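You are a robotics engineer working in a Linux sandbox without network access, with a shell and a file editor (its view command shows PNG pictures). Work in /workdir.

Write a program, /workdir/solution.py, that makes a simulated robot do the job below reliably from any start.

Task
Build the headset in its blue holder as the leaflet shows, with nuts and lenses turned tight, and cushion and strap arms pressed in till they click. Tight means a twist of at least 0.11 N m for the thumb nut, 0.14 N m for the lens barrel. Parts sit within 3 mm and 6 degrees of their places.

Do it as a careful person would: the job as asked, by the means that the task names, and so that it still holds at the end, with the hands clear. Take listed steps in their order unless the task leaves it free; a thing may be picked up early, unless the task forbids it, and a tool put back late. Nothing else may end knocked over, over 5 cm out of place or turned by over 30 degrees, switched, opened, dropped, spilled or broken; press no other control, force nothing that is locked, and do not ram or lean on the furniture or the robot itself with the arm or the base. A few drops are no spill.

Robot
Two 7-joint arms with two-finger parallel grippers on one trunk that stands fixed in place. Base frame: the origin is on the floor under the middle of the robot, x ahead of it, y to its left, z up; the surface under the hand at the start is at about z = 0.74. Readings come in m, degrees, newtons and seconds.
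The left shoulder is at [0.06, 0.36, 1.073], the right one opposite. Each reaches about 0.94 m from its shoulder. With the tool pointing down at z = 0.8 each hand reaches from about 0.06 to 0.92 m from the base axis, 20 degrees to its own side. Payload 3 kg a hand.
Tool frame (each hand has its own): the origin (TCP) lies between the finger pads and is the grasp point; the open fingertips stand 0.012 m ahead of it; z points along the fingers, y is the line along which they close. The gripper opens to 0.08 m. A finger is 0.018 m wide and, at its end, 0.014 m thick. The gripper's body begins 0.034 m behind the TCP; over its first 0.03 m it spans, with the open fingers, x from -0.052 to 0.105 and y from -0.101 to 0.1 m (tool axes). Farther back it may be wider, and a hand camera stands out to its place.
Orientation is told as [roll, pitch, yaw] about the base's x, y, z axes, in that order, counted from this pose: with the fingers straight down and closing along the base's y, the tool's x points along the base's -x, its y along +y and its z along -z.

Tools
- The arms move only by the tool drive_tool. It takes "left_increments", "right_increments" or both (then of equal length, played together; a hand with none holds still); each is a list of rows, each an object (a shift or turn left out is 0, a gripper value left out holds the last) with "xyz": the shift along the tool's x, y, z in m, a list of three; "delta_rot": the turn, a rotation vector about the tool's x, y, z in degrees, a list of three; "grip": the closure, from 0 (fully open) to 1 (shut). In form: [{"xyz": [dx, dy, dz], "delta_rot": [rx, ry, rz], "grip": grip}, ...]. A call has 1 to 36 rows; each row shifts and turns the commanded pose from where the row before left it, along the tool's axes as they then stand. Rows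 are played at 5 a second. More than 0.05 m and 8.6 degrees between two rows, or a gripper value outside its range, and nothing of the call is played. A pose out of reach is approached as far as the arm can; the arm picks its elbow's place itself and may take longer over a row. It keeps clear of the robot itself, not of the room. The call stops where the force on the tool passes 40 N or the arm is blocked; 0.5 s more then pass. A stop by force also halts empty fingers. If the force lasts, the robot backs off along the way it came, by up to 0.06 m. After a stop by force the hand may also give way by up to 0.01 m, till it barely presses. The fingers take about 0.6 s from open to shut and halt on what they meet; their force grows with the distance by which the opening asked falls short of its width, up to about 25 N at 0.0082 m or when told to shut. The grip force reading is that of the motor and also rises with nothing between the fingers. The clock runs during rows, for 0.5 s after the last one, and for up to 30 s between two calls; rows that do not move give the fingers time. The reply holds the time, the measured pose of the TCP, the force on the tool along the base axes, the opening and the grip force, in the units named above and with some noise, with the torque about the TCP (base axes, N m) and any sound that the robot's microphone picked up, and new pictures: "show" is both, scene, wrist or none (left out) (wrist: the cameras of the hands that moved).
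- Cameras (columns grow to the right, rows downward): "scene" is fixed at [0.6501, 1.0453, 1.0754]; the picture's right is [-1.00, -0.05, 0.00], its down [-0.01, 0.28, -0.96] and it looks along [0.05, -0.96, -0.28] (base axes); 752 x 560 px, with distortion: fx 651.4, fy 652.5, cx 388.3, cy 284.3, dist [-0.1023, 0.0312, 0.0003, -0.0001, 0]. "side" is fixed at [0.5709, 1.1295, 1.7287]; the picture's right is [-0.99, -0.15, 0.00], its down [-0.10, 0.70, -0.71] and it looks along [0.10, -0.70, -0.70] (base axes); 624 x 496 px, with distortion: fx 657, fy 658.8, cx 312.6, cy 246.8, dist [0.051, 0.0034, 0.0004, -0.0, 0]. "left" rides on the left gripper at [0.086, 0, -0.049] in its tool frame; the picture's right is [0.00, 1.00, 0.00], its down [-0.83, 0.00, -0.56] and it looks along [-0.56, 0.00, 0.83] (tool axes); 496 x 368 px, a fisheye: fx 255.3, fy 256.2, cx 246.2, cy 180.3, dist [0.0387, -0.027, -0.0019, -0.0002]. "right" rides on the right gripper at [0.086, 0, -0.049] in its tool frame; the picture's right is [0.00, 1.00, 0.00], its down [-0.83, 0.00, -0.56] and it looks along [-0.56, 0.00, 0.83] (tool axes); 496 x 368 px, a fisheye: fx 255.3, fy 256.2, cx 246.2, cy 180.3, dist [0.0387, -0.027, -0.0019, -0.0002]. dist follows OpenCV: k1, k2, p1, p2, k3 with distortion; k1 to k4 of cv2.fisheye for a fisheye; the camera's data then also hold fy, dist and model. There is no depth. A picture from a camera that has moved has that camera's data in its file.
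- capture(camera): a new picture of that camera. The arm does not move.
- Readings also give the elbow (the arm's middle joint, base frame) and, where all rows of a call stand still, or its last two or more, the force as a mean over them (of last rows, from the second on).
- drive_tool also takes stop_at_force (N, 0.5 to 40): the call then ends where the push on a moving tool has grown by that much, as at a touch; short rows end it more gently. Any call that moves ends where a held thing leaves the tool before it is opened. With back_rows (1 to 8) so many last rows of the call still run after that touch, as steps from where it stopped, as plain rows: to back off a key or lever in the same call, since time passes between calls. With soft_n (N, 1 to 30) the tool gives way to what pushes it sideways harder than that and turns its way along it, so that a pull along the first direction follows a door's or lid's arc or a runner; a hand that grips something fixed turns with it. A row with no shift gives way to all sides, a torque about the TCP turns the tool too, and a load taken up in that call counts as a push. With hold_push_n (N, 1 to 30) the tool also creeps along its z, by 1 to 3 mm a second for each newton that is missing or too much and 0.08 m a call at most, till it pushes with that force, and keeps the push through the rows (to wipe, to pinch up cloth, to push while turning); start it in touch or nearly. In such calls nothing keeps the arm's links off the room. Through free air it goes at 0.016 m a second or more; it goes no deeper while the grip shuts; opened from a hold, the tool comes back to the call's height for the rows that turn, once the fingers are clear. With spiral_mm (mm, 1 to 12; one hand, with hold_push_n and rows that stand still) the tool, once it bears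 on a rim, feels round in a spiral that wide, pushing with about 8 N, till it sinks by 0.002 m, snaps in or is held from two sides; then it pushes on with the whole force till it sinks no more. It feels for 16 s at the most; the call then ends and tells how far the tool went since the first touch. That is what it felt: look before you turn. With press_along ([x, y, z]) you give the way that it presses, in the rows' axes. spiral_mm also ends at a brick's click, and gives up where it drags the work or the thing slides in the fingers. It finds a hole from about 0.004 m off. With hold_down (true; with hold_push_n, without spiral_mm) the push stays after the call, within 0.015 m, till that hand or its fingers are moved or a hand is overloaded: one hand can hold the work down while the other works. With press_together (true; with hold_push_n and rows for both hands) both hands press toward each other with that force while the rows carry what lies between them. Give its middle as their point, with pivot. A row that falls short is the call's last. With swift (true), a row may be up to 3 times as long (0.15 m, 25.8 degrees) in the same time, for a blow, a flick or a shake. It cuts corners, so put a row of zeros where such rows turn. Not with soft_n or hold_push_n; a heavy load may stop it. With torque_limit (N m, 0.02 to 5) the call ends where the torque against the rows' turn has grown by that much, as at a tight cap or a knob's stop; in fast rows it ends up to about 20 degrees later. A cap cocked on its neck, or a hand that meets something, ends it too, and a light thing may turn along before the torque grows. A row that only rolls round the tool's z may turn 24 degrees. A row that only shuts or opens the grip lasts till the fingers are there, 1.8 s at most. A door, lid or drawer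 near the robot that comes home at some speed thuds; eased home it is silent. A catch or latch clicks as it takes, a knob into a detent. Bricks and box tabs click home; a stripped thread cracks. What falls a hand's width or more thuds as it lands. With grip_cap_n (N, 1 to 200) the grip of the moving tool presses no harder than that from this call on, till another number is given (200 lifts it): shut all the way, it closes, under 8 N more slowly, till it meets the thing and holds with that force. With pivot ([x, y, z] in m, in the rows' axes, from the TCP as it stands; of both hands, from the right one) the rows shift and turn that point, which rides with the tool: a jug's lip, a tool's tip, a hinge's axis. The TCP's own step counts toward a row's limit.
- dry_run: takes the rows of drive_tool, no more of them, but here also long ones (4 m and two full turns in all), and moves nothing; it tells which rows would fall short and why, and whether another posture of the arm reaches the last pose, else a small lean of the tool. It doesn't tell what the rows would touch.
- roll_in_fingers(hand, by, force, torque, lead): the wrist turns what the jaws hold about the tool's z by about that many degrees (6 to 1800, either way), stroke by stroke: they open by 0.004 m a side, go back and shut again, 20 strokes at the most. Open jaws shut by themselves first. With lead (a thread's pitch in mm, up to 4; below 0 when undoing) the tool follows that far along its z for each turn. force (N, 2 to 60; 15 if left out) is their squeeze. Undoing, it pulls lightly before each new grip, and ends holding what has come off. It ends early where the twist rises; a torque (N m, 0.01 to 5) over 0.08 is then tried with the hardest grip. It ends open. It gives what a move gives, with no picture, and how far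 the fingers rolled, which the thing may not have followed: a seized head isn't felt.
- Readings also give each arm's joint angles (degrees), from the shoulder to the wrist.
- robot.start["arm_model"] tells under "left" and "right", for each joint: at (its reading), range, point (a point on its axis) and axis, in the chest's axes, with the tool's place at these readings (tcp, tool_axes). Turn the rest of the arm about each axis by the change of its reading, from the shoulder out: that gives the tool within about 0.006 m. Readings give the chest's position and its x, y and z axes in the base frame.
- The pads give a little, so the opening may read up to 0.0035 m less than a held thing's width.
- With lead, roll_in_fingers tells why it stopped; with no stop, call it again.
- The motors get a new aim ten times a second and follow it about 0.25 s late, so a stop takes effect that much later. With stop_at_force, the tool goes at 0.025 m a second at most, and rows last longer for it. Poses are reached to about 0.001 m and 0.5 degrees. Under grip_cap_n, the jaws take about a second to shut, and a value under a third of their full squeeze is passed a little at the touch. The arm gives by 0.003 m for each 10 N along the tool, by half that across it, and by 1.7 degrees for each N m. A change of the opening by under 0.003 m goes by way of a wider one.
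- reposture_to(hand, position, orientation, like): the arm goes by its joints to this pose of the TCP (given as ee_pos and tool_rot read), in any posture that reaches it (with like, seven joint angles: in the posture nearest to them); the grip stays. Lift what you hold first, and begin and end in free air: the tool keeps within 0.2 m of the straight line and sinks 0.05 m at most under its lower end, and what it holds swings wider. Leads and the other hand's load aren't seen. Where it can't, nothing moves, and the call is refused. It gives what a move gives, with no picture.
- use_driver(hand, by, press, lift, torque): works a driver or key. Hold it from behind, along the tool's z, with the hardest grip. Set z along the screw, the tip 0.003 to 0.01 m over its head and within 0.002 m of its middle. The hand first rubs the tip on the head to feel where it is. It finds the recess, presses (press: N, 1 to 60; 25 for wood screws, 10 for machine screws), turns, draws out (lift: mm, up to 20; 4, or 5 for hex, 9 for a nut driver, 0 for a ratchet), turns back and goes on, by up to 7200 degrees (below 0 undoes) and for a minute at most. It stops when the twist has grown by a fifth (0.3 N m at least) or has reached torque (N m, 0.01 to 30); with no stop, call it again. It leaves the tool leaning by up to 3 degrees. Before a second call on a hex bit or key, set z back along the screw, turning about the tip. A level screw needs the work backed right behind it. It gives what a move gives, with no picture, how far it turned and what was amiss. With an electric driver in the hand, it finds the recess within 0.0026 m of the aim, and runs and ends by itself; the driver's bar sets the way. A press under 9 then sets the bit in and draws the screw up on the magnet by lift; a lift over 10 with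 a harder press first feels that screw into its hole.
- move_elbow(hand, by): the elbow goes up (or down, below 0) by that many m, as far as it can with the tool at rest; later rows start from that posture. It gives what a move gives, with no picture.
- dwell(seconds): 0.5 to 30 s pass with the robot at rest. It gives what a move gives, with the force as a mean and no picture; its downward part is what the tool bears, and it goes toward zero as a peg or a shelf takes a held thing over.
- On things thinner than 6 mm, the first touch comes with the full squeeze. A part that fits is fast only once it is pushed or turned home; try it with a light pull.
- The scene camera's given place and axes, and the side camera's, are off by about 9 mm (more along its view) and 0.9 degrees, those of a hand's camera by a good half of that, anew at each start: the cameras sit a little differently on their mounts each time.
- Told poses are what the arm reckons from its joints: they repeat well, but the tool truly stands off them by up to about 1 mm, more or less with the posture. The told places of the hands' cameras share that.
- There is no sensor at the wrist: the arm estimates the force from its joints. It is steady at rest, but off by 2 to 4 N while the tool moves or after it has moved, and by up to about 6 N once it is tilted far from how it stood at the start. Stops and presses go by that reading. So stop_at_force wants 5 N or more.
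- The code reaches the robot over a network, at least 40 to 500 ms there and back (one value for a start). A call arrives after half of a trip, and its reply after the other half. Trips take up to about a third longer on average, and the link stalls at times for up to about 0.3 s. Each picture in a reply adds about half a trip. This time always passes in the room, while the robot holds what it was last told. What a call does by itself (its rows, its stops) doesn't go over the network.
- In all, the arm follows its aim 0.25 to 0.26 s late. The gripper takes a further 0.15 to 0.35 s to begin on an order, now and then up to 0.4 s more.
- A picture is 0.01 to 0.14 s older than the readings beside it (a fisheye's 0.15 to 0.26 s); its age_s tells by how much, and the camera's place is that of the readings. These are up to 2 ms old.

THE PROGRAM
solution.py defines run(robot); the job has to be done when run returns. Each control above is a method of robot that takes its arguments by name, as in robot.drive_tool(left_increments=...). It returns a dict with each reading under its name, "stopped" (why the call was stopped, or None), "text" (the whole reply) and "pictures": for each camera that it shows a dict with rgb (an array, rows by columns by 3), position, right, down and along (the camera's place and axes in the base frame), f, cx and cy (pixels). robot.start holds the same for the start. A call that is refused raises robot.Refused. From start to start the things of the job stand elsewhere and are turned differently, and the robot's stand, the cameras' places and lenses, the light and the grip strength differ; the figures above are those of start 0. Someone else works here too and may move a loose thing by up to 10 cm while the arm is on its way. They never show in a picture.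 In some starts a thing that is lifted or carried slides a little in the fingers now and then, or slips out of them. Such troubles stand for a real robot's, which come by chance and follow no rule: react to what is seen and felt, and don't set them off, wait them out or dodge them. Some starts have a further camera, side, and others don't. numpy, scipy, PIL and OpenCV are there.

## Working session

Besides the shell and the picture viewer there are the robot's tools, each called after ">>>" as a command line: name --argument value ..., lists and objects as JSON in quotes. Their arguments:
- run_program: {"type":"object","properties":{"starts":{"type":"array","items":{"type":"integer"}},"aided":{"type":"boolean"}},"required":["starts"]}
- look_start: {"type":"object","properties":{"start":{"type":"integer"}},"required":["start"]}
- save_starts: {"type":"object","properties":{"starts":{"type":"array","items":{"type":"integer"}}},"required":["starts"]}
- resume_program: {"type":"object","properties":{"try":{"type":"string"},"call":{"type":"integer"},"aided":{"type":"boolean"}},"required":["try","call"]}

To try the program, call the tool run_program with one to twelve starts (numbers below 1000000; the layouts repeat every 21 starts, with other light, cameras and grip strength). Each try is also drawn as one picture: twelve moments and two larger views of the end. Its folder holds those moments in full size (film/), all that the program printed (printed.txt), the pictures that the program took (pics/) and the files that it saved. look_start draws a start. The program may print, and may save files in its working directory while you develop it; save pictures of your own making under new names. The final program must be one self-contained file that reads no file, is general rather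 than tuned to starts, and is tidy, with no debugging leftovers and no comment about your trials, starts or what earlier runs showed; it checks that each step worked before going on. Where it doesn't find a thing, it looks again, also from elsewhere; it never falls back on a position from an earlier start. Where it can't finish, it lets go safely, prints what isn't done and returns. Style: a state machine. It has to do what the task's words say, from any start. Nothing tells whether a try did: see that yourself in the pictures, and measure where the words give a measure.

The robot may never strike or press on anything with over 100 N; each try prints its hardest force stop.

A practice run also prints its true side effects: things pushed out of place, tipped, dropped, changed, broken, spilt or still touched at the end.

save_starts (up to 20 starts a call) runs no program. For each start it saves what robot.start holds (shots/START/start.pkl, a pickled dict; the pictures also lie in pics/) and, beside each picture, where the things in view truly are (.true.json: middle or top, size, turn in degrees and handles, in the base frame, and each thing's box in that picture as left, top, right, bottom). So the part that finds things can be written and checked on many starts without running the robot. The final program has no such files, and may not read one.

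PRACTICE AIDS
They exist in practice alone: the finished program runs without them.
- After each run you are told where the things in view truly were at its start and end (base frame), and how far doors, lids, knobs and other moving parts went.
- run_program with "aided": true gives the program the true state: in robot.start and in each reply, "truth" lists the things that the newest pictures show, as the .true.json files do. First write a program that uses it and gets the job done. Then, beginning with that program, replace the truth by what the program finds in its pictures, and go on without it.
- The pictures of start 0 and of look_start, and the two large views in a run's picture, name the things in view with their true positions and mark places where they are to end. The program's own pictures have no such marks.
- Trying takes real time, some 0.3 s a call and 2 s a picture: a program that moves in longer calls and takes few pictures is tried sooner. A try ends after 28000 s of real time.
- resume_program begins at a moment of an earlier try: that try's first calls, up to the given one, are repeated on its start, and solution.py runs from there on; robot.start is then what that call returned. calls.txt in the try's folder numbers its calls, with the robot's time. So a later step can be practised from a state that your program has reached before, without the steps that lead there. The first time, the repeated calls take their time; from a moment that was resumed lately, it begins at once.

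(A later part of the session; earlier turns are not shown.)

```bash
cd /workdir; cat src/00_head.py src/10_geometry.py src/20_shape.py src/40_vision.py
```

```text
import collections
import contextlib
import functools
import itertools
import math

import cv2
import numpy as np
from scipy import ndimage, optimize, special
from scipy.spatial.transform import Rotation
from scipy.stats import qmc

# ---------------------------------------------------------------- geometry

def placed(x=0.0, y=0.0, z=0.0, yaw=0.0):
    """An upright pose."""
    c, s = math.cos(math.radians(yaw)), math.sin(math.radians(yaw))
    return np.array([[c, -s, 0, x], [s, c, 0, y], [0, 0, 1, z], [0, 0, 0, 1.0]])


def frame(axes, origin):
    pose = np.eye(4)
    pose[:3, :3], pose[:3, 3] = axes, origin
    return pose


def turn(vector):
    """The rotation matrix of a rotation vector in degrees."""
    return cv2.Rodrigues(np.radians(np.asarray(vector, float)))[0]


def turn_of(axes):
    return Rotation.from_matrix(axes[:3, :3]).as_rotvec(degrees=True)


def motion(six):
    """A pose from a shift and a rotation vector."""
    return frame(turn(six[3:]), six[:3])


def six_of(pose):
    return np.r_[pose[:3, 3], turn_of(pose)]


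def inverse(pose):
    return np.linalg.inv(pose)


def apply(pose, points):
    return np.asarray(points, float) @ pose[:3, :3].T + pose[:3, 3]


def shifted(pose, shift):
    return frame(pose[:3, :3], pose[:3, 3] + shift)


def raised(pose, height):
    return shifted(pose, [0, 0, height])


def levelled(pose, z):
    return placed(*pose[:2, 3], z, yaw_of(pose))


def yaw_of(pose):
    return math.degrees(math.atan2(pose[1, 0] - pose[0, 1], pose[0, 0] + pose[1, 1]))


def tilt_of(pose):
    return math.degrees(math.acos(min(1.0, max(-1.0, pose[2, 2]))))


def wrap(angle, period=360.0):
    return (angle + period / 2) % period - period / 2


def unit(vector):
    return vector / np.maximum(np.linalg.norm(vector, axis=-1, keepdims=True), 1e-9)


def distance(a, b):
    return float(np.linalg.norm(a[:3, 3] - b[:3, 3]))


def rectangle(u, v, length, width):
    return np.array([[1, -1], [1, 1], [-1, 1], [-1, -1]]) * [length / 2, width / 2] + [u, v]


def circle(u, v, radius, sides=24):
    angles = np.arange(sides) * 2 * np.pi / sides
    return np.c_[u + radius * np.cos(angles), v + radius * np.sin(angles)]


def mirrored(half):
    """A closed outline from its right half, given from front to back."""
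    half = np.array(half, float)
    return np.r_[half, half[::-1] * [-1, 1]]


def inset(outline, by):
    along = unit(np.roll(outline, -1, 0) - outline)
    inward = np.c_[-along[:, 1], along[:, 0]]
    both = inward + np.roll(inward, 1, 0)
    return outline + by * both / np.sum(both * inward, 1, keepdims=True)
# ---------------------------------------------------------------- models of things

UP, NOWHERE = (0, 0, 1), (0, 0, 0)


class Shape:
    """A rigid thing in its own frame: upright prisms, and the edges a camera sees of them.

    An edge's sign is 1 where the thing's side of it is the brighter, -1 where it is the
    darker and 0 where that depends on the light.
    """

    BORDER = 40.0

    def __init__(self, spacing, period=360, cell=0.5):
        """spacing lies between edge samples; after a turn by the period (0: any) it is the same."""
        self.spacing, self.period, self.cell = spacing, period, cell
        self.samples, self.prisms, self.swatches = [], [], {}
        self.lines = 0

    def line(self, a, b, sign=0, weight=1.0, seen=NOWHERE, unseen=NOWHERE, bulge=0.0):
        """A straight edge that counts while one face looks toward the camera and another away.

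        With a bulge it is the right-hand outline of a rod of that radius.
        """
        a, b = np.array(a, float), np.array(b, float)
        length = np.linalg.norm(b - a)
        margin = 1.0 if length > 9 else 0.0
        count = max(1, round((length - 2 * margin) / self.spacing)) if weight else 0
        for s in margin + (np.arange(count) + 0.5) / max(count, 1) * (length - 2 * margin):
            self.samples.append([*(a + (b - a) * s / length), *((b - a) / length), sign, weight,
                                 *seen, *unseen, bulge, self.lines])
        self.lines += 1

    def mark(self, outline, z, sign=0, weight=1.0):
        """A level outline, with the thing on the left of its way."""
        for a, b in zip(outline, np.roll(outline, -1, 0)):
            self.line([*a, z], [*b, z], sign, weight, UP)

    def walls(self, outline, low, high, sign=0, top=1.0, crease=0.5, sides=0.5, foot=0.5):
        """The edges of upright walls, weighted by kind; a crease is a top edge over a wall in view."""
        ends = np.roll(outline, -1, 0)
        along = unit(ends - outline)
        outward = np.c_[along[:, 1], -along[:, 0], np.zeros(len(along))]
        for a, b, before, face in zip(outline, ends, np.roll(outward, 1, 0), outward):
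            self.line([*a, high], [*b, high], sign, top, UP, face)
            self.line([*a, high], [*b, high], 1, crease, UP, -face)
            self.line([*a, low], [*b, low], sign if sign < 0 else 0, foot, face)
            self.line([*a, low], [*a, high], sign if sign < 0 else 0, sides, before, face)
            self.line([*a, high], [*a, low], sign if sign < 0 else 0, sides, face, before)

    def prism(self, outline, low, high, holes=(), **edges):
        """A solid with the edges of its outer walls."""
        self.bulk(outline, low, high, holes)
        self.walls(outline, low, high, **edges)

    def bulk(self, outline, low, high, holes=()):
        """A solid that hides and obstructs."""
        self.prisms.append((low, high, outline, holes))

    def swatch(self, colour, points, z):
        """Places where the thing shows a known colour."""
        self.swatches.setdefault(colour, []).extend((u, v, z) for u, v in points)

    def finish(self):
        table = np.array(self.samples)
        self.points, self.tangents = table[:, :3], table[:, 3:6]
        self.signs, self.weights = table[:, 6], table[:, 7]
        self.faces = table[:, 8:14].reshape(-1, 2, 3)
        self.bulges = table[:, 14:15]
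        self.ids = table[:, 15].astype(int)
        corners = np.concatenate([outline for _, _, outline, _ in self.prisms])
        self.height = max(high for _, high, _, _ in self.prisms)
        self.radius = float(np.linalg.norm(corners, axis=1).max())
        self.origin = corners.min(0) - self.BORDER
        bottom = min(low for low, _, _, _ in self.prisms)
        self.box = np.array([[*corners.min(0), bottom], [*corners.max(0), self.height]]) + [[-self.BORDER], [self.BORDER]]
        self.extent = float(np.linalg.norm(np.abs(self.box).max(0) - self.BORDER)) + self.BORDER
        size = np.ceil((corners.max(0) + self.BORDER - self.origin) / self.cell).astype(int)
        layers = {}
        for low, high, outline, holes in self.prisms:
            mask = np.zeros(4 * size[::-1], np.uint8)
            for ring, value in [(outline, 255)] + [(hole, 0) for hole in holes]:
                cells = np.round((ring - self.origin) / self.cell * 4 - 0.5).astype(np.int32)
                cv2.fillPoly(mask, [cells], value)
            mask = cv2.resize(mask, tuple(size), interpolation=cv2.INTER_AREA) > 160
            layers[low, high] = layers.get((low, high), False) | mask
        self.layers = []
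        for (low, high), mask in layers.items():
            outside, inside = ndimage.distance_transform_edt(~mask), ndimage.distance_transform_edt(mask)
            field = np.where(mask, 0.5 - inside, outside - 0.5) * self.cell
            self.layers.append((low, high, field.astype(np.float32).T))
        return self

    def clearance(self, points):
        """How far points in the thing's frame are from it; negative inside, BORDER at most."""
        size = self.layers[0][2].shape
        cells = np.floor((points[..., :2] - self.origin) / self.cell).astype(int)
        i, j = np.clip(cells[..., 0], 0, size[0] - 1), np.clip(cells[..., 1], 0, size[1] - 1)
        least = np.full(points.shape[:-1], self.BORDER)
        for low, high, field in self.layers:
            across = field[i, j]
            over = np.maximum(points[..., 2] - high, low - points[..., 2])
            gap = np.hypot(np.maximum(across, 0), np.maximum(over, 0))
            least = np.minimum(least, gap + np.minimum(np.maximum(across, over), 0))
        return least

    def hides(self, points, eye):
        """Which points, in the thing's frame, it hides from the eye."""
        way = unit(eye - points)
        hidden = np.zeros(len(points), bool)
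        nearest = np.clip(-np.sum(points * way, 1), 0, None)
        near = np.linalg.norm(points + way * nearest[:, None], axis=1) < self.radius + self.height
        index = np.flatnonzero(near)
        reach = np.linalg.norm(eye - points[index], axis=1)
        gone = np.full(len(index), 1.0)
        for _ in range(40):
            if not len(index):
                break
            gap = self.clearance(points[index] + way[index] * gone[:, None])
            hidden[index[gap < -0.3]] = True
            gone = gone + np.maximum(gap, 1.0)
            going = (gap >= -0.3) & (gone < reach)
            index, gone, reach = index[going], gone[going], reach[going]
        return hidden


def grid(u, v, length, width, columns, rows):
    us = np.linspace(-length / 2, length / 2, columns) if columns > 1 else [0]
    vs = np.linspace(-width / 2, width / 2, rows) if rows > 1 else [0]
    return [(u + a, v + b) for a in us for b in vs]


def around(outline, count):
    """Points spread evenly along a closed outline."""
    ring = np.r_[outline, outline[:1]]
    run = np.r_[0, np.cumsum(np.linalg.norm(np.diff(ring, axis=0), axis=1))]
    at = (np.arange(count) + 0.5) / count * run[-1]
    return np.c_[np.interp(at, run, ring[:, 0]), np.interp(at, run, ring[:, 1])]
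# ---------------------------------------------------------------- seeing

GAMMA = 2.2
# Colours as logarithms of brightness, red to green and blue to green, all against the bench's:
# where the colour lies when it is dull, where when it glares, and how far it scatters.
COLOURS = {
    'bench': ((-0.5, -0.01, 0.01), (0.2, 0.0, 0.0), (0.12, 0.025, 0.03)),
    'blue': ((-0.6, -0.34, 0.39), (-0.05, -0.2, 0.22), (0.2, 0.05, 0.06)),
    'brass': ((-0.65, 0.25, -1.3), (0.45, 0.06, -0.2), (0.3, 0.05, 0.13)),
    'dark': ((-1.9, -0.04, 0.07), (-0.55, -0.04, 0.07), (0.2, 0.06, 0.07)),
    'foam': ((-0.5, -0.05, 0.09), (-0.05, -0.05, 0.09), (0.15, 0.03, 0.04)),
    'green': ((-0.75, -0.72, -0.28), (-0.25, -0.3, -0.1), (0.25, 0.1, 0.08)),
    'grey': ((-0.15, -0.05, 0.09), (0.25, -0.05, 0.08), (0.12, 0.025, 0.03)),
    'label': ((-0.1, -0.05, 0.08), (0.6, -0.01, 0.02), (0.1, 0.03, 0.04)),
    'navy': ((-1.4, -0.26, 0.6), (-0.5, -0.08, 0.2), (0.3, 0.07, 0.08)),
    'orange': ((-0.45, 0.38, -0.46), (0.1, 0.2, -0.16), (0.22, 0.05, 0.07)),
    'teal': ((-0.85, -0.26, 0.16), (0.1, -0.16, 0.12), (0.2, 0.05, 0.05)),
    'white': ((0.2, -0.03, 0.05), (0.6, 0.0, 0.0), (0.1, 0.04, 0.05)),
}
BENCH_Z = 740.0
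BENCH_LOW, BENCH_HIGH = np.array([490.0, -650.0]), np.array([1000.0, 750.0])


def plane_points(low, high, step, z):
    """A level grid of points, indexed by x and y."""
    x, y = np.meshgrid(np.arange(low[0], high[0], step), np.arange(low[1], high[1], step), indexing='ij')
    return np.stack([x, y, np.full(x.shape, z)], -1)


def gripper_boxes(width):
    """The gripper as boxes in the tool's frame, each a low and a high corner; fingers first."""
    boxes = []
    for side in (-1, 1):
        for half, inner, outer, back, tip in ((9, 0, 14.5, -4, 12), (9.5, 8, 19, -12, -4),
                                              (10, 12, 24, -20, -12), (10.5, 0, 27.5, -34, -20)):
            ys = sorted([side * (width / 2 + inner), side * (width / 2 + outer)])
            boxes.append(((-half, ys[0], back), (half, ys[1], tip)))
    boxes += [((-23, -102, -110), (23, 102, -34)), ((-53, -18, -84), (-23, 18, -43)),
              ((74, -17, -84), (113, 17, -47))]
    return np.array(boxes, float)


class View:
    """A picture of a hand's camera, with where it was taken from and the things known to cover the bench."""

    def __init__(self, picture, tool, mount, width, covers=()):
        self.picture, self.tool, self.width, self.covers = picture, tool, width, covers
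        self.rgb = np.ascontiguousarray(picture['rgb'])
        self.smooth = cv2.GaussianBlur((self.rgb.astype(np.float32) / 255) ** GAMMA, (0, 0), 0.6)
        self.focal = np.array([picture['f'], picture.get('fy', picture['f'])])
        self.centre = np.array([picture['cx'], picture['cy']])
        self.remount(mount)
        self.tones, self.maps = None, {}

    def likeness(self, colour, shade=0.0):
        """A map of how much the picture looks like one of the colours, from 0 to 1; a shade may darken it."""
        if self.tones is None:
            logs = np.log(cv2.GaussianBlur(self.rgb.astype(np.float32), (0, 0), 0.7) + 6)
            tones = np.dstack([logs.mean(-1), logs[..., 0] - logs[..., 1], logs[..., 2] - logs[..., 1]])
            points = plane_points(BENCH_LOW + [20, 170], BENCH_HIGH - [20, 170], 8, BENCH_Z).reshape(-1, 3)
            points = points[self.shows(points, self.covers)]
            points = points[np.argsort(np.linalg.norm(points - self.eye, axis=1))[:2500]]
            bench = self.sample(tones, self.project(points)[None])[0] if len(points) else tones[180]
            self.tones = tones - np.median(bench, 0)
        if (colour, shade) not in self.maps:
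            dull, glaring, scatter = np.array(COLOURS[colour], np.float32)
            off, span = (self.tones - dull) / scatter, (glaring - dull) / scatter
            off -= np.clip(off @ span / (span @ span), 0, 1)[..., None] * span
            off[..., 0] -= np.clip(off[..., 0], -shade / scatter[0], 0)
            self.maps[colour, shade] = 1 / (1 + np.sum(off * off, -1) / 6) ** 3
        return self.maps[colour, shade]

    def colour_match(self, shape, pose, others=(), fitted=False):
        """How well the colours of a thing at this pose are borne out. A fitted one lies in the hand's shadow."""
        shares = []
        for colour, points in shape.swatches.items():
            if not (fitted and colour == 'bench'):
                points = apply(pose, points)
                values = self.sample(self.likeness(colour, 0.5 * fitted), self.project(points)[None])[0]
                shares.append(np.where(self.shows(points, others), values, 0.25).mean())
        return float(np.prod(shares) ** (1 / len(shares)))

    def remount(self, mount):
        self.mount = mount
        self.camera = self.tool @ mount
        self.eye = self.camera[:3, 3]

    def project(self, points):
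        q = (points - self.eye) @ self.camera[:3, :3]
        r = np.maximum(np.hypot(q[..., 0], q[..., 1]), 1e-9)
        angle = np.minimum(np.arctan2(r, q[..., 2]), 1.35)
        k, square = self.picture['dist'], angle * angle
        bent = angle * (1 + square * (k[0] + square * (k[1] + square * (k[2] + square * k[3]))))
        return q[..., :2] * (bent / r)[..., None] * self.focal + self.centre

    def sample(self, image, pixels):
        pixels = pixels.astype(np.float32)
        return cv2.remap(image, pixels[..., 0], pixels[..., 1], cv2.INTER_LINEAR, borderMode=cv2.BORDER_REPLICATE)

    def shows(self, points, things=()):
        """Which points are in the picture and hidden neither by the gripper nor by the things."""
        pixels = self.project(points)
        seen = np.all((pixels > 5) & (pixels < np.array(self.rgb.shape[1::-1]) - 6), -1)
        seen &= np.linalg.norm((pixels - self.centre) / self.focal, axis=-1) < 1.0
        eye = self.mount[:3, 3]
        way = apply(inverse(self.tool), points) - eye
        way = np.where(np.abs(way) < 1e-6, 1e-6, way)
        for low, high in gripper_boxes(self.width)[:9]:
            a, b = (low - 1.2 - eye) / way, (high + 1.2 - eye) / way
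            enter, leave = np.minimum(a, b).max(-1), np.maximum(a, b).min(-1)
            seen &= ~((enter < leave) & (enter < 1) & (leave > 0))
        for shape, pose in things:
            back = inverse(pose)
            seen[seen] = ~shape.hides(apply(back, points[seen]), apply(back, self.eye))
        return seen

    def edges(self, things, others=()):
        """The edge samples of the things that are in view: points, tangents, signs, weights."""
        found = []
        for shape, pose in things:
            to_eye = apply(inverse(pose), self.eye) - shape.points
            facing = np.einsum('nkj,nj->nk', shape.faces, to_eye)
            keep = (facing[:, 0] >= 0) & (facing[:, 1] <= 0)
            keep &= np.abs(np.sum(unit(to_eye) * shape.tangents, 1)) < 0.96
            points = apply(pose, shape.points + shape.bulges * unit(np.cross(shape.tangents, to_eye)))
            keep[keep] = self.shows(points[keep], list(things) + list(others))
            found.append(np.c_[points, shape.tangents @ pose[:3, :3].T, shape.signs, shape.weights, shape.ids][keep])
        return np.concatenate(found)

    def profiles(self, edges, reach):
        """The picture's contrast across each edge sample, at every half pixel out to the reach."""
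        pixels = self.project(edges[:, :3])
        along = unit(self.project(edges[:, :3] + 0.5 * edges[:, 3:6]) - pixels)
        across = np.c_[along[:, 1], -along[:, 0]]
        steps = np.arange(-reach - 0.5, reach + 0.6, 0.5)
        line = pixels[:, None] + steps[None, :, None] * across[:, None]
        colour = sum(self.sample(self.smooth, line + k * along[:, None]) for k in (-1.2, 0, 1.2)) / 3
        slope = colour[:, 2:] - colour[:, :-2]
        bright = slope.mean(-1)
        hue = np.linalg.norm(slope - bright[..., None], axis=-1)
        sign = edges[:, 6:7]
        contrast = np.where(sign == 0, np.hypot(bright, hue), np.maximum(sign * bright, 0))
        level = colour[:, 1:-1].mean(-1) ** (1 / GAMMA)
        strength = contrast / (contrast + GAMMA * level ** (GAMMA - 1) * (0.004 + 0.025 * level) + 1e-6)
        return across, contrast, strength

    def shifts(self, points, across, about):
        """How far each edge sample moves across itself, in pixels, for each motion of a frame."""
        pixels = self.project(points)
        gradient = np.stack([np.sum((self.project(points + 0.1 * axis) - pixels) * across, 1) / 0.1
                             for axis in about[:3, :3].T], 1)
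        return np.c_[gradient, np.radians(np.cross(apply(inverse(about), points), gradient))]


def nearest_peaks(contrast, strength):
    """For each profile, the offset in pixels of its best peak near the middle, and its strength."""
    offsets = (np.arange(contrast.shape[1]) - contrast.shape[1] // 2) * 0.5
    peak = (contrast[:, 1:-1] >= contrast[:, :-2]) & (contrast[:, 1:-1] > contrast[:, 2:])
    merit = peak * strength[:, 1:-1] * np.exp(-0.5 * (offsets[1:-1] / 1.6) ** 2)
    best, rows = merit.argmax(1) + 1, np.arange(len(contrast))
    before, at, after = (contrast[rows, best + k] for k in (-1, 0, 1))
    fine = 0.25 * (before - after) / np.minimum(before - 2 * at + after, -1e-6)
    return offsets[best] + np.clip(fine, -0.25, 0.25), strength[rows, best] * (merit.max(1) > 0)


GUESSES = special.ndtri(qmc.Halton(6, seed=0).random(2000).clip(0.01, 0.99)) * 1.2
Fit = collections.namedtuple('Fit', 'change support count information')


def align(view, things, about, sigma, others=(), search=True):
    """The common motion of the things that best lays their edges on those in the picture.

    sigma is the expected shift along and turn about each axis of the frame 'about'. The result's
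    change is that motion in the base frame, its support the share of edges that were found.
    """
    sigma = np.array(sigma, float)
    edges = view.edges(things, others)
    if len(edges) < 8:
        return Fit(np.eye(4), 0.0, 0, np.zeros((6, 6)))

    def moved(six):
        change = about @ motion(six) @ inverse(about)
        return change, np.c_[apply(change, edges[:, :3]), edges[:, 3:6] @ change[:3, :3].T, edges[:, 6:]]

    six = np.zeros(6)
    for scale in (1.0, 0.45, 0.18) if search else ():
        now = moved(six)[1][::max(1, len(edges) // 200)]
        across, _, strength = view.profiles(now, 20)
        rates = view.shifts(now[:, :3], across, about)
        step = scale * math.sqrt(np.mean(np.sum((rates * sigma) ** 2, 1)))
        strength = ndimage.gaussian_filter1d(strength ** 2, max(0.5, 0.5 * step), axis=1)
        tries = np.r_[np.zeros((1, 6)), GUESSES * sigma * scale]
        cells = np.clip(np.rint(2 * tries @ rates.T).astype(int) + 40, 0, 80)
        merit = strength[np.arange(len(now)), cells] @ now[:, 7] / now[:, 7].sum()
        six = six + tries[np.argmax(merit - 0.002 * np.sum(((six + tries) / sigma) ** 2, 1))]
    if search:
        change = moved(six)[0]
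        edges = view.edges([(shape, change @ pose) for shape, pose in things], others)
        if len(edges) < 8:
            return Fit(np.eye(4), 0.0, 0, np.zeros((6, 6)))
        edges = moved(six_of(inverse(motion(six))))[1]
    for tolerance in 1.5, 1.0, 0.7, 0.5, 0.5:
        change, now = moved(six)
        across, contrast, strength = view.profiles(now, 4)
        offsets, strength = nearest_peaks(contrast, strength)
        rates = np.c_[view.shifts(now[:, :3], across, about), now[:, 6]]
        bloom, extra = 0.0, np.zeros(7)
        for _ in range(3):
            weights = now[:, 7] * strength ** 2 / (1 + ((offsets - rates @ extra) / tolerance) ** 2) ** 2
            weights = weights * 3.0 / (1 + len(now) / 150)
            information = rates.T @ (rates * weights[:, None])
            prior = 1 / np.r_[sigma, 0.3] ** 2
            extra = np.linalg.solve(information + np.diag(prior),
                                    rates.T @ (weights * offsets) - prior * np.r_[six, bloom])
        six = six + extra[:6]
    found = strength * np.exp(-0.5 * ((offsets - rates @ extra) / 0.7) ** 2)
    support = float(np.average(found, weights=now[:, 7]))
    information = information[:6, :6] - np.outer(information[:6, 6], information[6, :6]) / (information[6, 6] + prior[6])
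    return Fit(moved(six)[0], support, len(now), information)


def colour_peaks(view, shape, z, low, high, count, yaws):
    """The upright poses between two corners of the bench where a thing's colours match best."""
    step = 2.0 if shape.radius < 40 else 3.5
    rim = int((shape.radius + 20) / step) + 2
    low, high = np.maximum(low, view.eye[:2] - 520), np.minimum(high, view.eye[:2] + 520)
    if np.any(high - low < 2 * step):
        return []
    cells = plane_points(low - rim * step, high + rim * step, step, z)
    size = np.array(cells.shape[:2]) - 2 * rim
    seen = view.shows(cells[::3, ::3].reshape(-1, 3)).reshape(cells[::3, ::3].shape[:2])
    seen = np.repeat(np.repeat(seen, 3, 0), 3, 1)[:cells.shape[0], :cells.shape[1]]
    layers = {}
    for colour, points in shape.swatches.items():
        for height in {point[2] for point in points}:
            values = view.sample(view.likeness(colour), view.project(cells + [0, 0, height]))
            layers[colour, height] = np.where(seen, values, np.float32(0.15))
    yaws = np.arange(*yaws or (0, max(shape.period, 1)), min(15.0, math.degrees(1.6 * step / shape.radius)))
    best, best_yaw = np.zeros(size, np.float32), np.zeros(size)
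    for yaw in yaws:
        match = np.ones(size, np.float32)
        for colour, points in shape.swatches.items():
            total = np.zeros(size, np.float32)
            for (i, j), point in zip(np.rint(apply(placed(yaw=yaw), points)[:, :2] / step).astype(int) + rim, points):
                total += layers[colour, point[2]][i:i + size[0], j:j + size[1]]
            match *= total / len(points)
        best_yaw[match > best] = yaw
        best = np.maximum(best, match)
    best = cv2.GaussianBlur(best, (0, 0), 0.8) ** (1 / len(shape.swatches))
    peaks = []
    for _ in range(count):
        i, j = np.unravel_index(best.argmax(), size)
        if best[i, j] < 0.3:
            break
        peaks.append(placed(*cells[i + rim, j + rim], best_yaw[i, j]))
        cv2.circle(best, (int(j), int(i)), int(min(shape.radius + 5, 30) / step), 0, -1)
    return peaks


Sighting = collections.namedtuple('Sighting', 'merit pose')
LYING = (2.5, 2.5, 0.3, 0.1, 0.1, 5.0)


def lying(shape, doubt):
    """How far off a thing that lies on the bench may be, along and about each axis."""
    return doubt, doubt, 0.3, 0.1, 0.1, min(5.0, math.degrees(doubt / shape.radius)) if shape.period else 0.01


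def sighting(view, shape, guess, sigma, others=()):
    """A thing's pose near a guess, and how well its edges and colours bear it out."""
    sigma = np.array(sigma, float)
    sigma[5] = min(sigma[5], math.degrees(sigma[0] / shape.radius)) if shape.period else 0.01
    fit = align(view, [(shape, guess)], guess, sigma, others)
    pose = fit.change @ guess
    return Sighting(fit.support * view.colour_match(shape, pose, others), pose)


def sightings(view, shape, z, low=BENCH_LOW, high=BENCH_HIGH, count=3, sigma=LYING, others=(), yaws=None):
    """Where the picture shows such a thing lying between two corners of the bench, best first."""
    turns = [0] if yaws else {0: [0], 90: [0, 22, 45, 67], 180: [0], 360: [0, 180]}[shape.period]
    found = [max((sighting(view, shape, guess @ placed(yaw=yaw), sigma, others) for yaw in turns),
                 key=lambda seen: seen.merit) for guess in colour_peaks(view, shape, z, low, high, count, yaws)]
    return sorted(found, key=lambda seen: -seen.merit)
```

```bash
cd /workdir; cat src/35_parts.py src/60_planning.py
```

```text
# ---------------------------------------------------------------- the parts and their places

DOWN = np.diag([-1.0, 1.0, -1.0])
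FINGER_TIP, FINGER_HALF = 12.0, 9.0
TILTS = (-20, -10, 0, 10, 20, 30, 40, 50)

# The tool's pose in a part's frame, the width between the pads, what speaks against the grasp,
# and whether it is firm enough to fit the part with or only serves to move it.
Grasp = collections.namedtuple('Grasp', 'pose width tilt cost firm')
# How many degrees a thread takes to come home, and the twist in N m that proves it tight.
Thread = collections.namedtuple('Thread', 'angle torque')


def pinches(spots, yaws, width, floors, tilts=TILTS, best_tilt=15, cost=0.0, firm=True):
    """Grasps across a part at each spot, closing direction, fingertip height and lean of the tool."""
    grasps = []
    for (u, v), yaw, floor, tilt in itertools.product(spots, yaws, floors, tilts):
        c, s = math.cos(math.radians(tilt)), math.sin(math.radians(tilt))
        tool = frame(turn([0, tilt, 0]) @ DOWN, [3 * s, 0, floor + FINGER_TIP * c + FINGER_HALF * abs(s)])
        extra = abs(tilt - best_tilt) / 30 + 0.15 * (floor - floors[0])
        grasps.append(Grasp(placed(u, v, 0, yaw) @ tool, width, tilt, cost + extra, firm))
    return grasps


def skewed(yaws, width, floor):
    """Grasps across a flat part that close at a slant to its sides, for when nothing else has room."""
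    grasps = []
    for skew in -30, -15, 15, 30:
        slant = math.radians(abs(skew))
        grasps += pinches([(0, 0)], [yaw + skew for yaw in yaws], (width + 2 * FINGER_HALF * math.sin(slant)) / math.cos(slant),
                          (floor,), (0, 20, 40, 50), cost=4 + abs(skew) / 5, firm=False)
    return grasps


def round_grasps(width, floor):
    """Grasps of a round part from every side. Only an upright tool can screw it in."""
    yaws = range(0, 360, 15)
    return (pinches([(0, 0)], yaws, width, (floor,), (0,), 0)
            + pinches([(0, 0)], yaws, width, (floor,), (20, 30, 40, 50), 0, firm=False))


class Kind:
    """What parts of one sort share.

    hover is how far over its seat such a part is lined up, and proud how far over its seat it comes
    to bear before it is screwed or clicked home. One that rocks tips in the fingers at a light touch.
    """

    def __init__(self, name, shape, grasps, hover, proud=0.0, thread=None, rocks=False):
        self.name, self.shape, self.grasps = name, shape, grasps
        self.hover, self.proud, self.thread, self.rocks = hover, proud, thread, rocks


class Place:
    """A place in the headset: the kind of part it takes, and its seat in the headset's frame.

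    presses are the ways to set the fingertips on a part that has to click home there.
    """

    def __init__(self, name, kind, seat, presses=()):
        self.name, self.kind, self.seat, self.presses = name, kind, seat, presses
        self.filled = False


class Part:
    """A part that isn't fitted yet: where it was last seen, and the grasps that it may be taken with."""

    def __init__(self, kind):
        self.kind, self.pose, self.grasps, self.moves = kind, None, kind.grasps, 0

    def distrust(self, failed):
        """Counts a failure against a grasp and those that are much like it."""
        def alike(grasp):
            return distance(grasp.pose, failed.pose) < 8 and grasp.pose[:3, 1] @ failed.pose[:3, 1] > 0.95

        self.grasps = [grasp._replace(cost=grasp.cost + 2 * alike(grasp)) for grasp in self.grasps]


def leaflet_places():
    """The places of the headset in the order of the leaflet."""
    middle, lengthwise, crosswise = [(0, 0)], (90, 270), (0, 180)
    square = lengthwise + crosswise
    camera = Kind('camera module', camera_shape(), pinches(middle, square, 16, (6, 8, 11)) + skewed(square, 16, 6), 14)
    board = Kind('main board', board_shape(),
                 pinches(middle, lengthwise, 16, (4.5, 6)) + pinches(middle, crosswise, 32, (6.5,), cost=2.0, firm=False), 49)
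    battery = Kind('battery', battery_shape(),
                   pinches([(-11, 0), (11, 0)], crosswise, 36, (4.7,), cost=0.2)
                   + pinches(middle, crosswise, 36, (4.7,)) + pinches(middle, lengthwise, 48, (4.7,))
                   + skewed(crosswise, 36, 2.5), 9)
    fan = Kind('fan', fan_shape(),
               pinches([(-11, 0), (11, 0)], crosswise, 40, (4.7,), cost=0.3)
               + pinches([(0, -11), (0, 11)], lengthwise, 40, (4.7,), cost=0.3)
               + pinches(middle, square, 40, (4.7,)) + skewed(square, 40, 2.5), 9)
    carrier = Kind('screen carrier', carrier_shape(),
                   pinches(middle, crosswise, 56, (6.5,))
                   + pinches([(-20, 0), (20, 0)], crosswise, 56, (8,), cost=2.0, firm=False)
                   + pinches([(-45, 0), (45, 0), (-70, 0), (70, 0)], crosswise, 56, (7,), cost=4.0, firm=False)
                   + pinches(middle, lengthwise, 19, (14.8,), cost=5.0, firm=False), 47, rocks=True)
    screen = Kind('eye screen', screen_shape(), pinches(middle, square, 44, (4.5,)) + skewed(square, 44, 2.5), 9)
    housing = Kind('visor housing', housing_shape(),
                   pinches([(0, EYE[1])], lengthwise, 25, (21.5,), best_tilt=0)
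                   + pinches([(0, 46.5), (-45, -46.5), (45, -46.5)], crosswise, 3, (27.5,), best_tilt=0, cost=5.0, firm=False)
                   + pinches([(-98, 0), (98, 0)], lengthwise, 18, (27.5,), best_tilt=0, cost=6.0, firm=False), 24)
    nut = Kind('thumb nut', nut_shape(), round_grasps(16, 9.4), 17, 5.0, Thread(2250, 0.135))
    lens = Kind('lens barrel', lens_shape(), round_grasps(49, 11), 14, 2.0, Thread(90, 0.25))
    cushion = Kind('face cushion', cushion_shape(),
                   pinches([(0, 41)], crosswise, 13, (15, 20), best_tilt=0)
                   + pinches([(-85, 0), (85, 0)], lengthwise, 13, (35,), best_tilt=0, cost=2.0), 24, 1.2)
    strap = Kind('strap arm', strap_shape(),
                 pinches([(20, 0), (30, 0), (40, 0)], (0,), 24.5, (2,), (40, 45, 50), best_tilt=45)
                 + pinches([(5, 0), (-12, 0), (22, 0)], crosswise, 24.5, (3, 7.2), (0, 20), 0, firm=False)
                 + pinches([(-30, 0), (37, 0), (50, 0)], crosswise, 24.5, (3, 7.2), (0, 20, 40), 0, 1.5, False)
                 + pinches([(-50, 0)], crosswise, 18, (3,), (0, 20, 40), 0, 3.0, False),
                 26, 1.5)

    sides = (('left', -1), ('right', 1))
    standing = frame(turn([0, -90, 0]), [-SOCKET + 5.6, 0, 91.5])
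    return [
        *(Place(f'{name} camera module', camera, placed(side * POCKET[0], POCKET[1], 12)) for name, side in sides),
        Place('main board', board, placed(0, PLATE, 15.4)),
        Place('fan', fan, placed(BAY, PLATE, 17.6)),
        Place('battery', battery, placed(-BAY, PLATE, 17.6)),
        Place('screen carrier', carrier, placed(0, PLATE, 17.6)),
        *(Place(f'{name} eye screen', screen, placed(side * EYE[0], EYE[1], 32.3)) for name, side in sides),
        Place('visor housing', housing, placed(0, 0, 21.4)),
        *(Place(f'{name} thumb nut', nut, placed(side * STUD, 0, 47.5)) for name, side in sides),
        *(Place(f'{name} lens barrel', lens, placed(side * EYE[0], EYE[1], 45.9)) for name, side in sides),
        Place('face cushion', cushion, placed(0, 0, 50.7), pinches(middle, (38, 142, 218, 322), 80, (89,), (0, 10, 20), 0)),
        *(Place(f'{name} strap arm', strap, placed(yaw=90 + 90 * side) @ standing,
                pinches([(side * SOCKET, 0)], square, 0, (150,), (0, 10, 20), 0)) for name, side in sides)]
# ---------------------------------------------------------------- planning

BACK_OF_BENCH = 1050.0
LOOK_HEIGHT = 45.0
RELEASE_GAP = 5.0

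# An arm with a grasp, how wide its fingers come, and what speaks against it.
Hold = collections.namedtuple('Hold', 'cost arm grasp opening')
# A hold that takes a part to a goal, which is its seat or a free spot on the way there.
Plan = collections.namedtuple('Plan', 'cost arm grasp opening goal final')


def box_points(low, high, spacing):
    """Points on the surface of a box."""
    axes = [np.linspace(a, b, max(2, math.ceil((b - a) / spacing) + 1)) for a, b in zip(low, high)]
    points = np.stack(np.meshgrid(*axes), -1).reshape(-1, 3)
    return points[np.any((points == low) | (points == high), 1)]


@functools.cache
def gripper_balls(opening):
    """The gripper and wrist as small balls in the tool's frame: their middles and radii."""
    boxes = gripper_boxes(opening)
    fingers = np.concatenate([box_points(low, high, 4.6) for low, high in boxes[:8]])
    body = np.concatenate([box_points(low, high, 12) for low, high in boxes[8:]])
    wrist = box_points(np.array([-45, -45, -200]), np.array([45, 45, -110]), 30)
    radii = np.repeat([0.0, 5.0, 15.0], [len(fingers), len(body), len(wrist)])
    return np.concatenate([fingers, body, wrist]), radii


@functools.cache
def solid_points(shape):
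    """Points along the edges of a thing's solids."""
    points = []
    for low, high, outline, _ in shape.prisms:
        length = np.linalg.norm(np.roll(outline, -1, 0) - outline, axis=1).sum()
        ring = np.r_[outline[::max(1, len(outline) // 8)], around(outline, math.ceil(length / 6))]
        points += [np.c_[ring, np.full(len(ring), z)] for z in (low, high)]
    return np.concatenate(points)


def room(points, things, radii=0.0, enough=Shape.BORDER):
    """The least distance from points or balls to any of the things, up to what is enough."""
    radii = np.broadcast_to(radii, len(points))
    least, low, high = min(enough, Shape.BORDER - radii.max()), points.min(0), points.max(0)
    for shape, pose in things:
        if math.dist(pose[:3, 3], np.clip(pose[:3, 3], low, high)) < shape.extent:
            local = (points - pose[:3, 3]) @ pose[:3, :3]
            slack = (Shape.BORDER - least - radii)[:, None]
            near = np.all((local > shape.box[0] + slack) & (local < shape.box[1] - slack), 1)
            if near.any():
                least = min(least, float((shape.clearance(local[near]) - radii[near]).min()))
    return least


def gripper_room(tool, opening, things, enough=4.0):
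    """The least distance from the gripper to the things, the bench and what stands at its back."""
    points, radii = gripper_balls(round(opening))
    points = apply(tool, points)
    free = np.minimum(points[:, 2] - BENCH_Z + 0.5, BACK_OF_BENCH - points[:, 0]) - radii
    return room(points, things, radii, min(enough, float(free.min())))


def strain(arm, tool, rise):
    """What it costs an arm to work between a pose and some way over it; infinite if it can't."""
    reach = min(arm.spare_reach(tool), arm.spare_reach(raised(tool, rise)))
    if reach < 2 or tool[2, 2] > -0.55 or (twist := arm.spare_twist(tool)) < 10:
        return math.inf
    return max(0, 35 - reach) ** 2 / 300 + max(0, 30 - twist) / 10


def pick_hold(arm, shape, grasp, pose, things):
    """How an arm would take a loose part with a grasp, or None."""
    tool, holds = pose @ grasp.pose, []
    cost = strain(arm, tool, LOOK_HEIGHT + 25)
    for gap, extra in ((14, 0.0), (9, 0.5), (5, 1.5)) if cost < math.inf else ():
        opening = min(WIDEST, grasp.width + gap)
        free = gripper_room(tool, opening, things)
        if free >= 0.7 and gripper_room(tool, opening, [(shape, pose)]) >= 0.5:
            holds.append(Hold(cost + extra + 0.4 * (4 - free) + 1.5 * max(0, 1.8 - free), arm, grasp, opening))
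            if free > 3:
                break
    return min(holds, key=lambda hold: hold.cost, default=None)


def pick_holds(arms, part, things):
    """All ways to take a part, the best first."""
    holds = (pick_hold(arm, part.kind.shape, grasp, part.pose, things) for arm in arms for grasp in part.grasps)
    return sorted(filter(None, holds), key=lambda hold: hold.cost + hold.grasp.cost)


def drop_cost(arm, kind, grasp, goal, things, final, limit=math.inf):
    """What it costs an arm to bring a part to a goal with a grasp and let go; infinite from a limit on."""
    if final and not grasp.firm:
        return math.inf
    tool, screwing = goal @ grasp.pose, final and kind.thread
    cost = strain(arm, tool, kind.hover + 25)
    if screwing and cost < limit:
        cost = 2 * cost + max(0, 80 - arm.spare_twist(tool)) / 10
    if cost >= limit or screwing and any(
            gripper_room(tool @ placed(yaw=yaw), 1.55 * grasp.width, things) <= 1 for yaw in (0, 25, 50)):
        return math.inf
    free = min(gripper_room(tool, grasp.width + gap, things) for gap in (0, RELEASE_GAP))
    cost += max(0, 3 - free) * 0.6
    return cost if cost < limit and free >= 0.7 else math.inf


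def free_roll(arm, tool, width, things):
    """The angles between which an upright tool can roll about a round part and open from it."""
    limits = []
    for way in -5, 5:
        angle = 0
        while abs(angle) < 280:
            pose = tool @ placed(yaw=angle + way)
            if arm.spare_twist(pose) < 28 or min(gripper_room(pose, width * k, things) for k in (1.0, 1.55)) < 1.0:
                break
            angle += way
        limits.append(angle)
    return limits


def equivalents(shape, pose, step=15):
    """The poses in which a part looks the same."""
    return [pose @ placed(yaw=yaw) for yaw in range(0, 360, shape.period or step)]


def direct_plan(holds, kind, seat, things):
    """The best way straight to the seat, or None."""
    best, limit, hopeless = None, math.inf, set()
    for hold in holds:
        cost = hold.cost + hold.grasp.cost
        if cost < limit and hold.grasp.firm and hold.arm not in hopeless:
            for goal in equivalents(kind.shape, seat):
                total = cost + drop_cost(hold.arm, kind, hold.grasp, goal, things, True, limit - cost)
                if total < limit:
                    best, limit = Plan(total, hold.arm, hold.grasp, hold.opening, goal, True), total
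            if not kind.shape.period:
                hopeless.add(hold.arm)
    return best


def free_spots(shape, near, things):
    """Poses on the bench where a part could lie, the nearest to a point first, with how cramped they are."""
    spots = plane_points(BENCH_LOW + 60, BENCH_HIGH - [200, 60], 20, BENCH_Z).reshape(-1, 3)
    for spot in spots[np.argsort(np.linalg.norm(spots[:, :2] - near, axis=1))]:
        if room(spot[None] + [0, 0, 2], things) >= 32:
            for yaw in range(0, 360, 30) if shape.period else (0,):
                pose = placed(*spot, yaw)
                if (free := room(apply(pose, solid_points(shape)), things)) >= 22:
                    yield pose, (Shape.BORDER - free) / 15


def plan_to_spot(holds, kind, near, things, onward=lambda spot, limit: 0.0):
    """The best way to a free spot, counting what the way onward from there costs; or None."""
    best, limit, workable = None, math.inf, 0
    for spot, cramped in itertools.islice(free_spots(kind.shape, near, things), 500 if holds else 0):
        later = cramped + onward(spot, limit - cramped - holds[0].cost)
        for hold, goal in itertools.product(holds[:12], equivalents(kind.shape, spot, 60)):
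            cost = later + hold.cost + hold.grasp.cost / 2
            if cost < limit:
                cost += drop_cost(hold.arm, kind, hold.grasp, goal, things, False, limit - cost)
                if cost < limit:
                    best, limit = Plan(cost, hold.arm, hold.grasp, hold.opening, goal, False), cost
        workable += best is not None
        if workable >= 60:
            break
    return best


def staged_plan(arms, holds, part, seat, things, later):
    """The best first leg of a way to the seat over a free spot of the bench, or None.

    later are the things as they will be when the part's turn comes.
    """
    kind, endings = part.kind, []
    for arm, grasp in itertools.product(arms, part.grasps if holds else ()):
        goals = equivalents(kind.shape, seat, 360)
        cost = grasp.cost + min(drop_cost(arm, kind, grasp, goal, later, True) for goal in goals)
        if cost < math.inf:
            endings.append((cost, arm, grasp))
    endings = sorted(endings, key=lambda ending: ending[0])[:10]

    def onward(spot, limit):
        least = math.inf
        for cost, arm, grasp in endings:
            if cost < min(least, limit) and (hold := pick_hold(arm, kind.shape, grasp, spot, later)):
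                least = min(least, cost + hold.cost)
        return least

    near = (part.pose[:2, 3] + seat[:2, 3]) / 2 - [80, 0]
    return plan_to_spot(holds, kind, near, things, onward) if endings else None


def plan_move(arms, part, seat, things):
    """How to move a loose part toward its seat, or None if no hand can."""
    holds = pick_holds(arms, part, things)
    direct = direct_plan(holds, part.kind, seat, things)
    if direct and direct.cost < 3.5 + 4 * part.moves:
        return direct
    staged = staged_plan(arms, holds, part, seat, things, things)
    return staged if staged and (not direct or staged.cost + 2 < direct.cost) else direct


def within_grasp(arms, part, things):
    """Whether some hand can take a part without strain."""
    holds = (pick_hold(arm, part.kind.shape, grasp, part.pose, things) for grasp in part.grasps for arm in arms)
    return any(hold and hold.cost < 3 for hold in holds)
```

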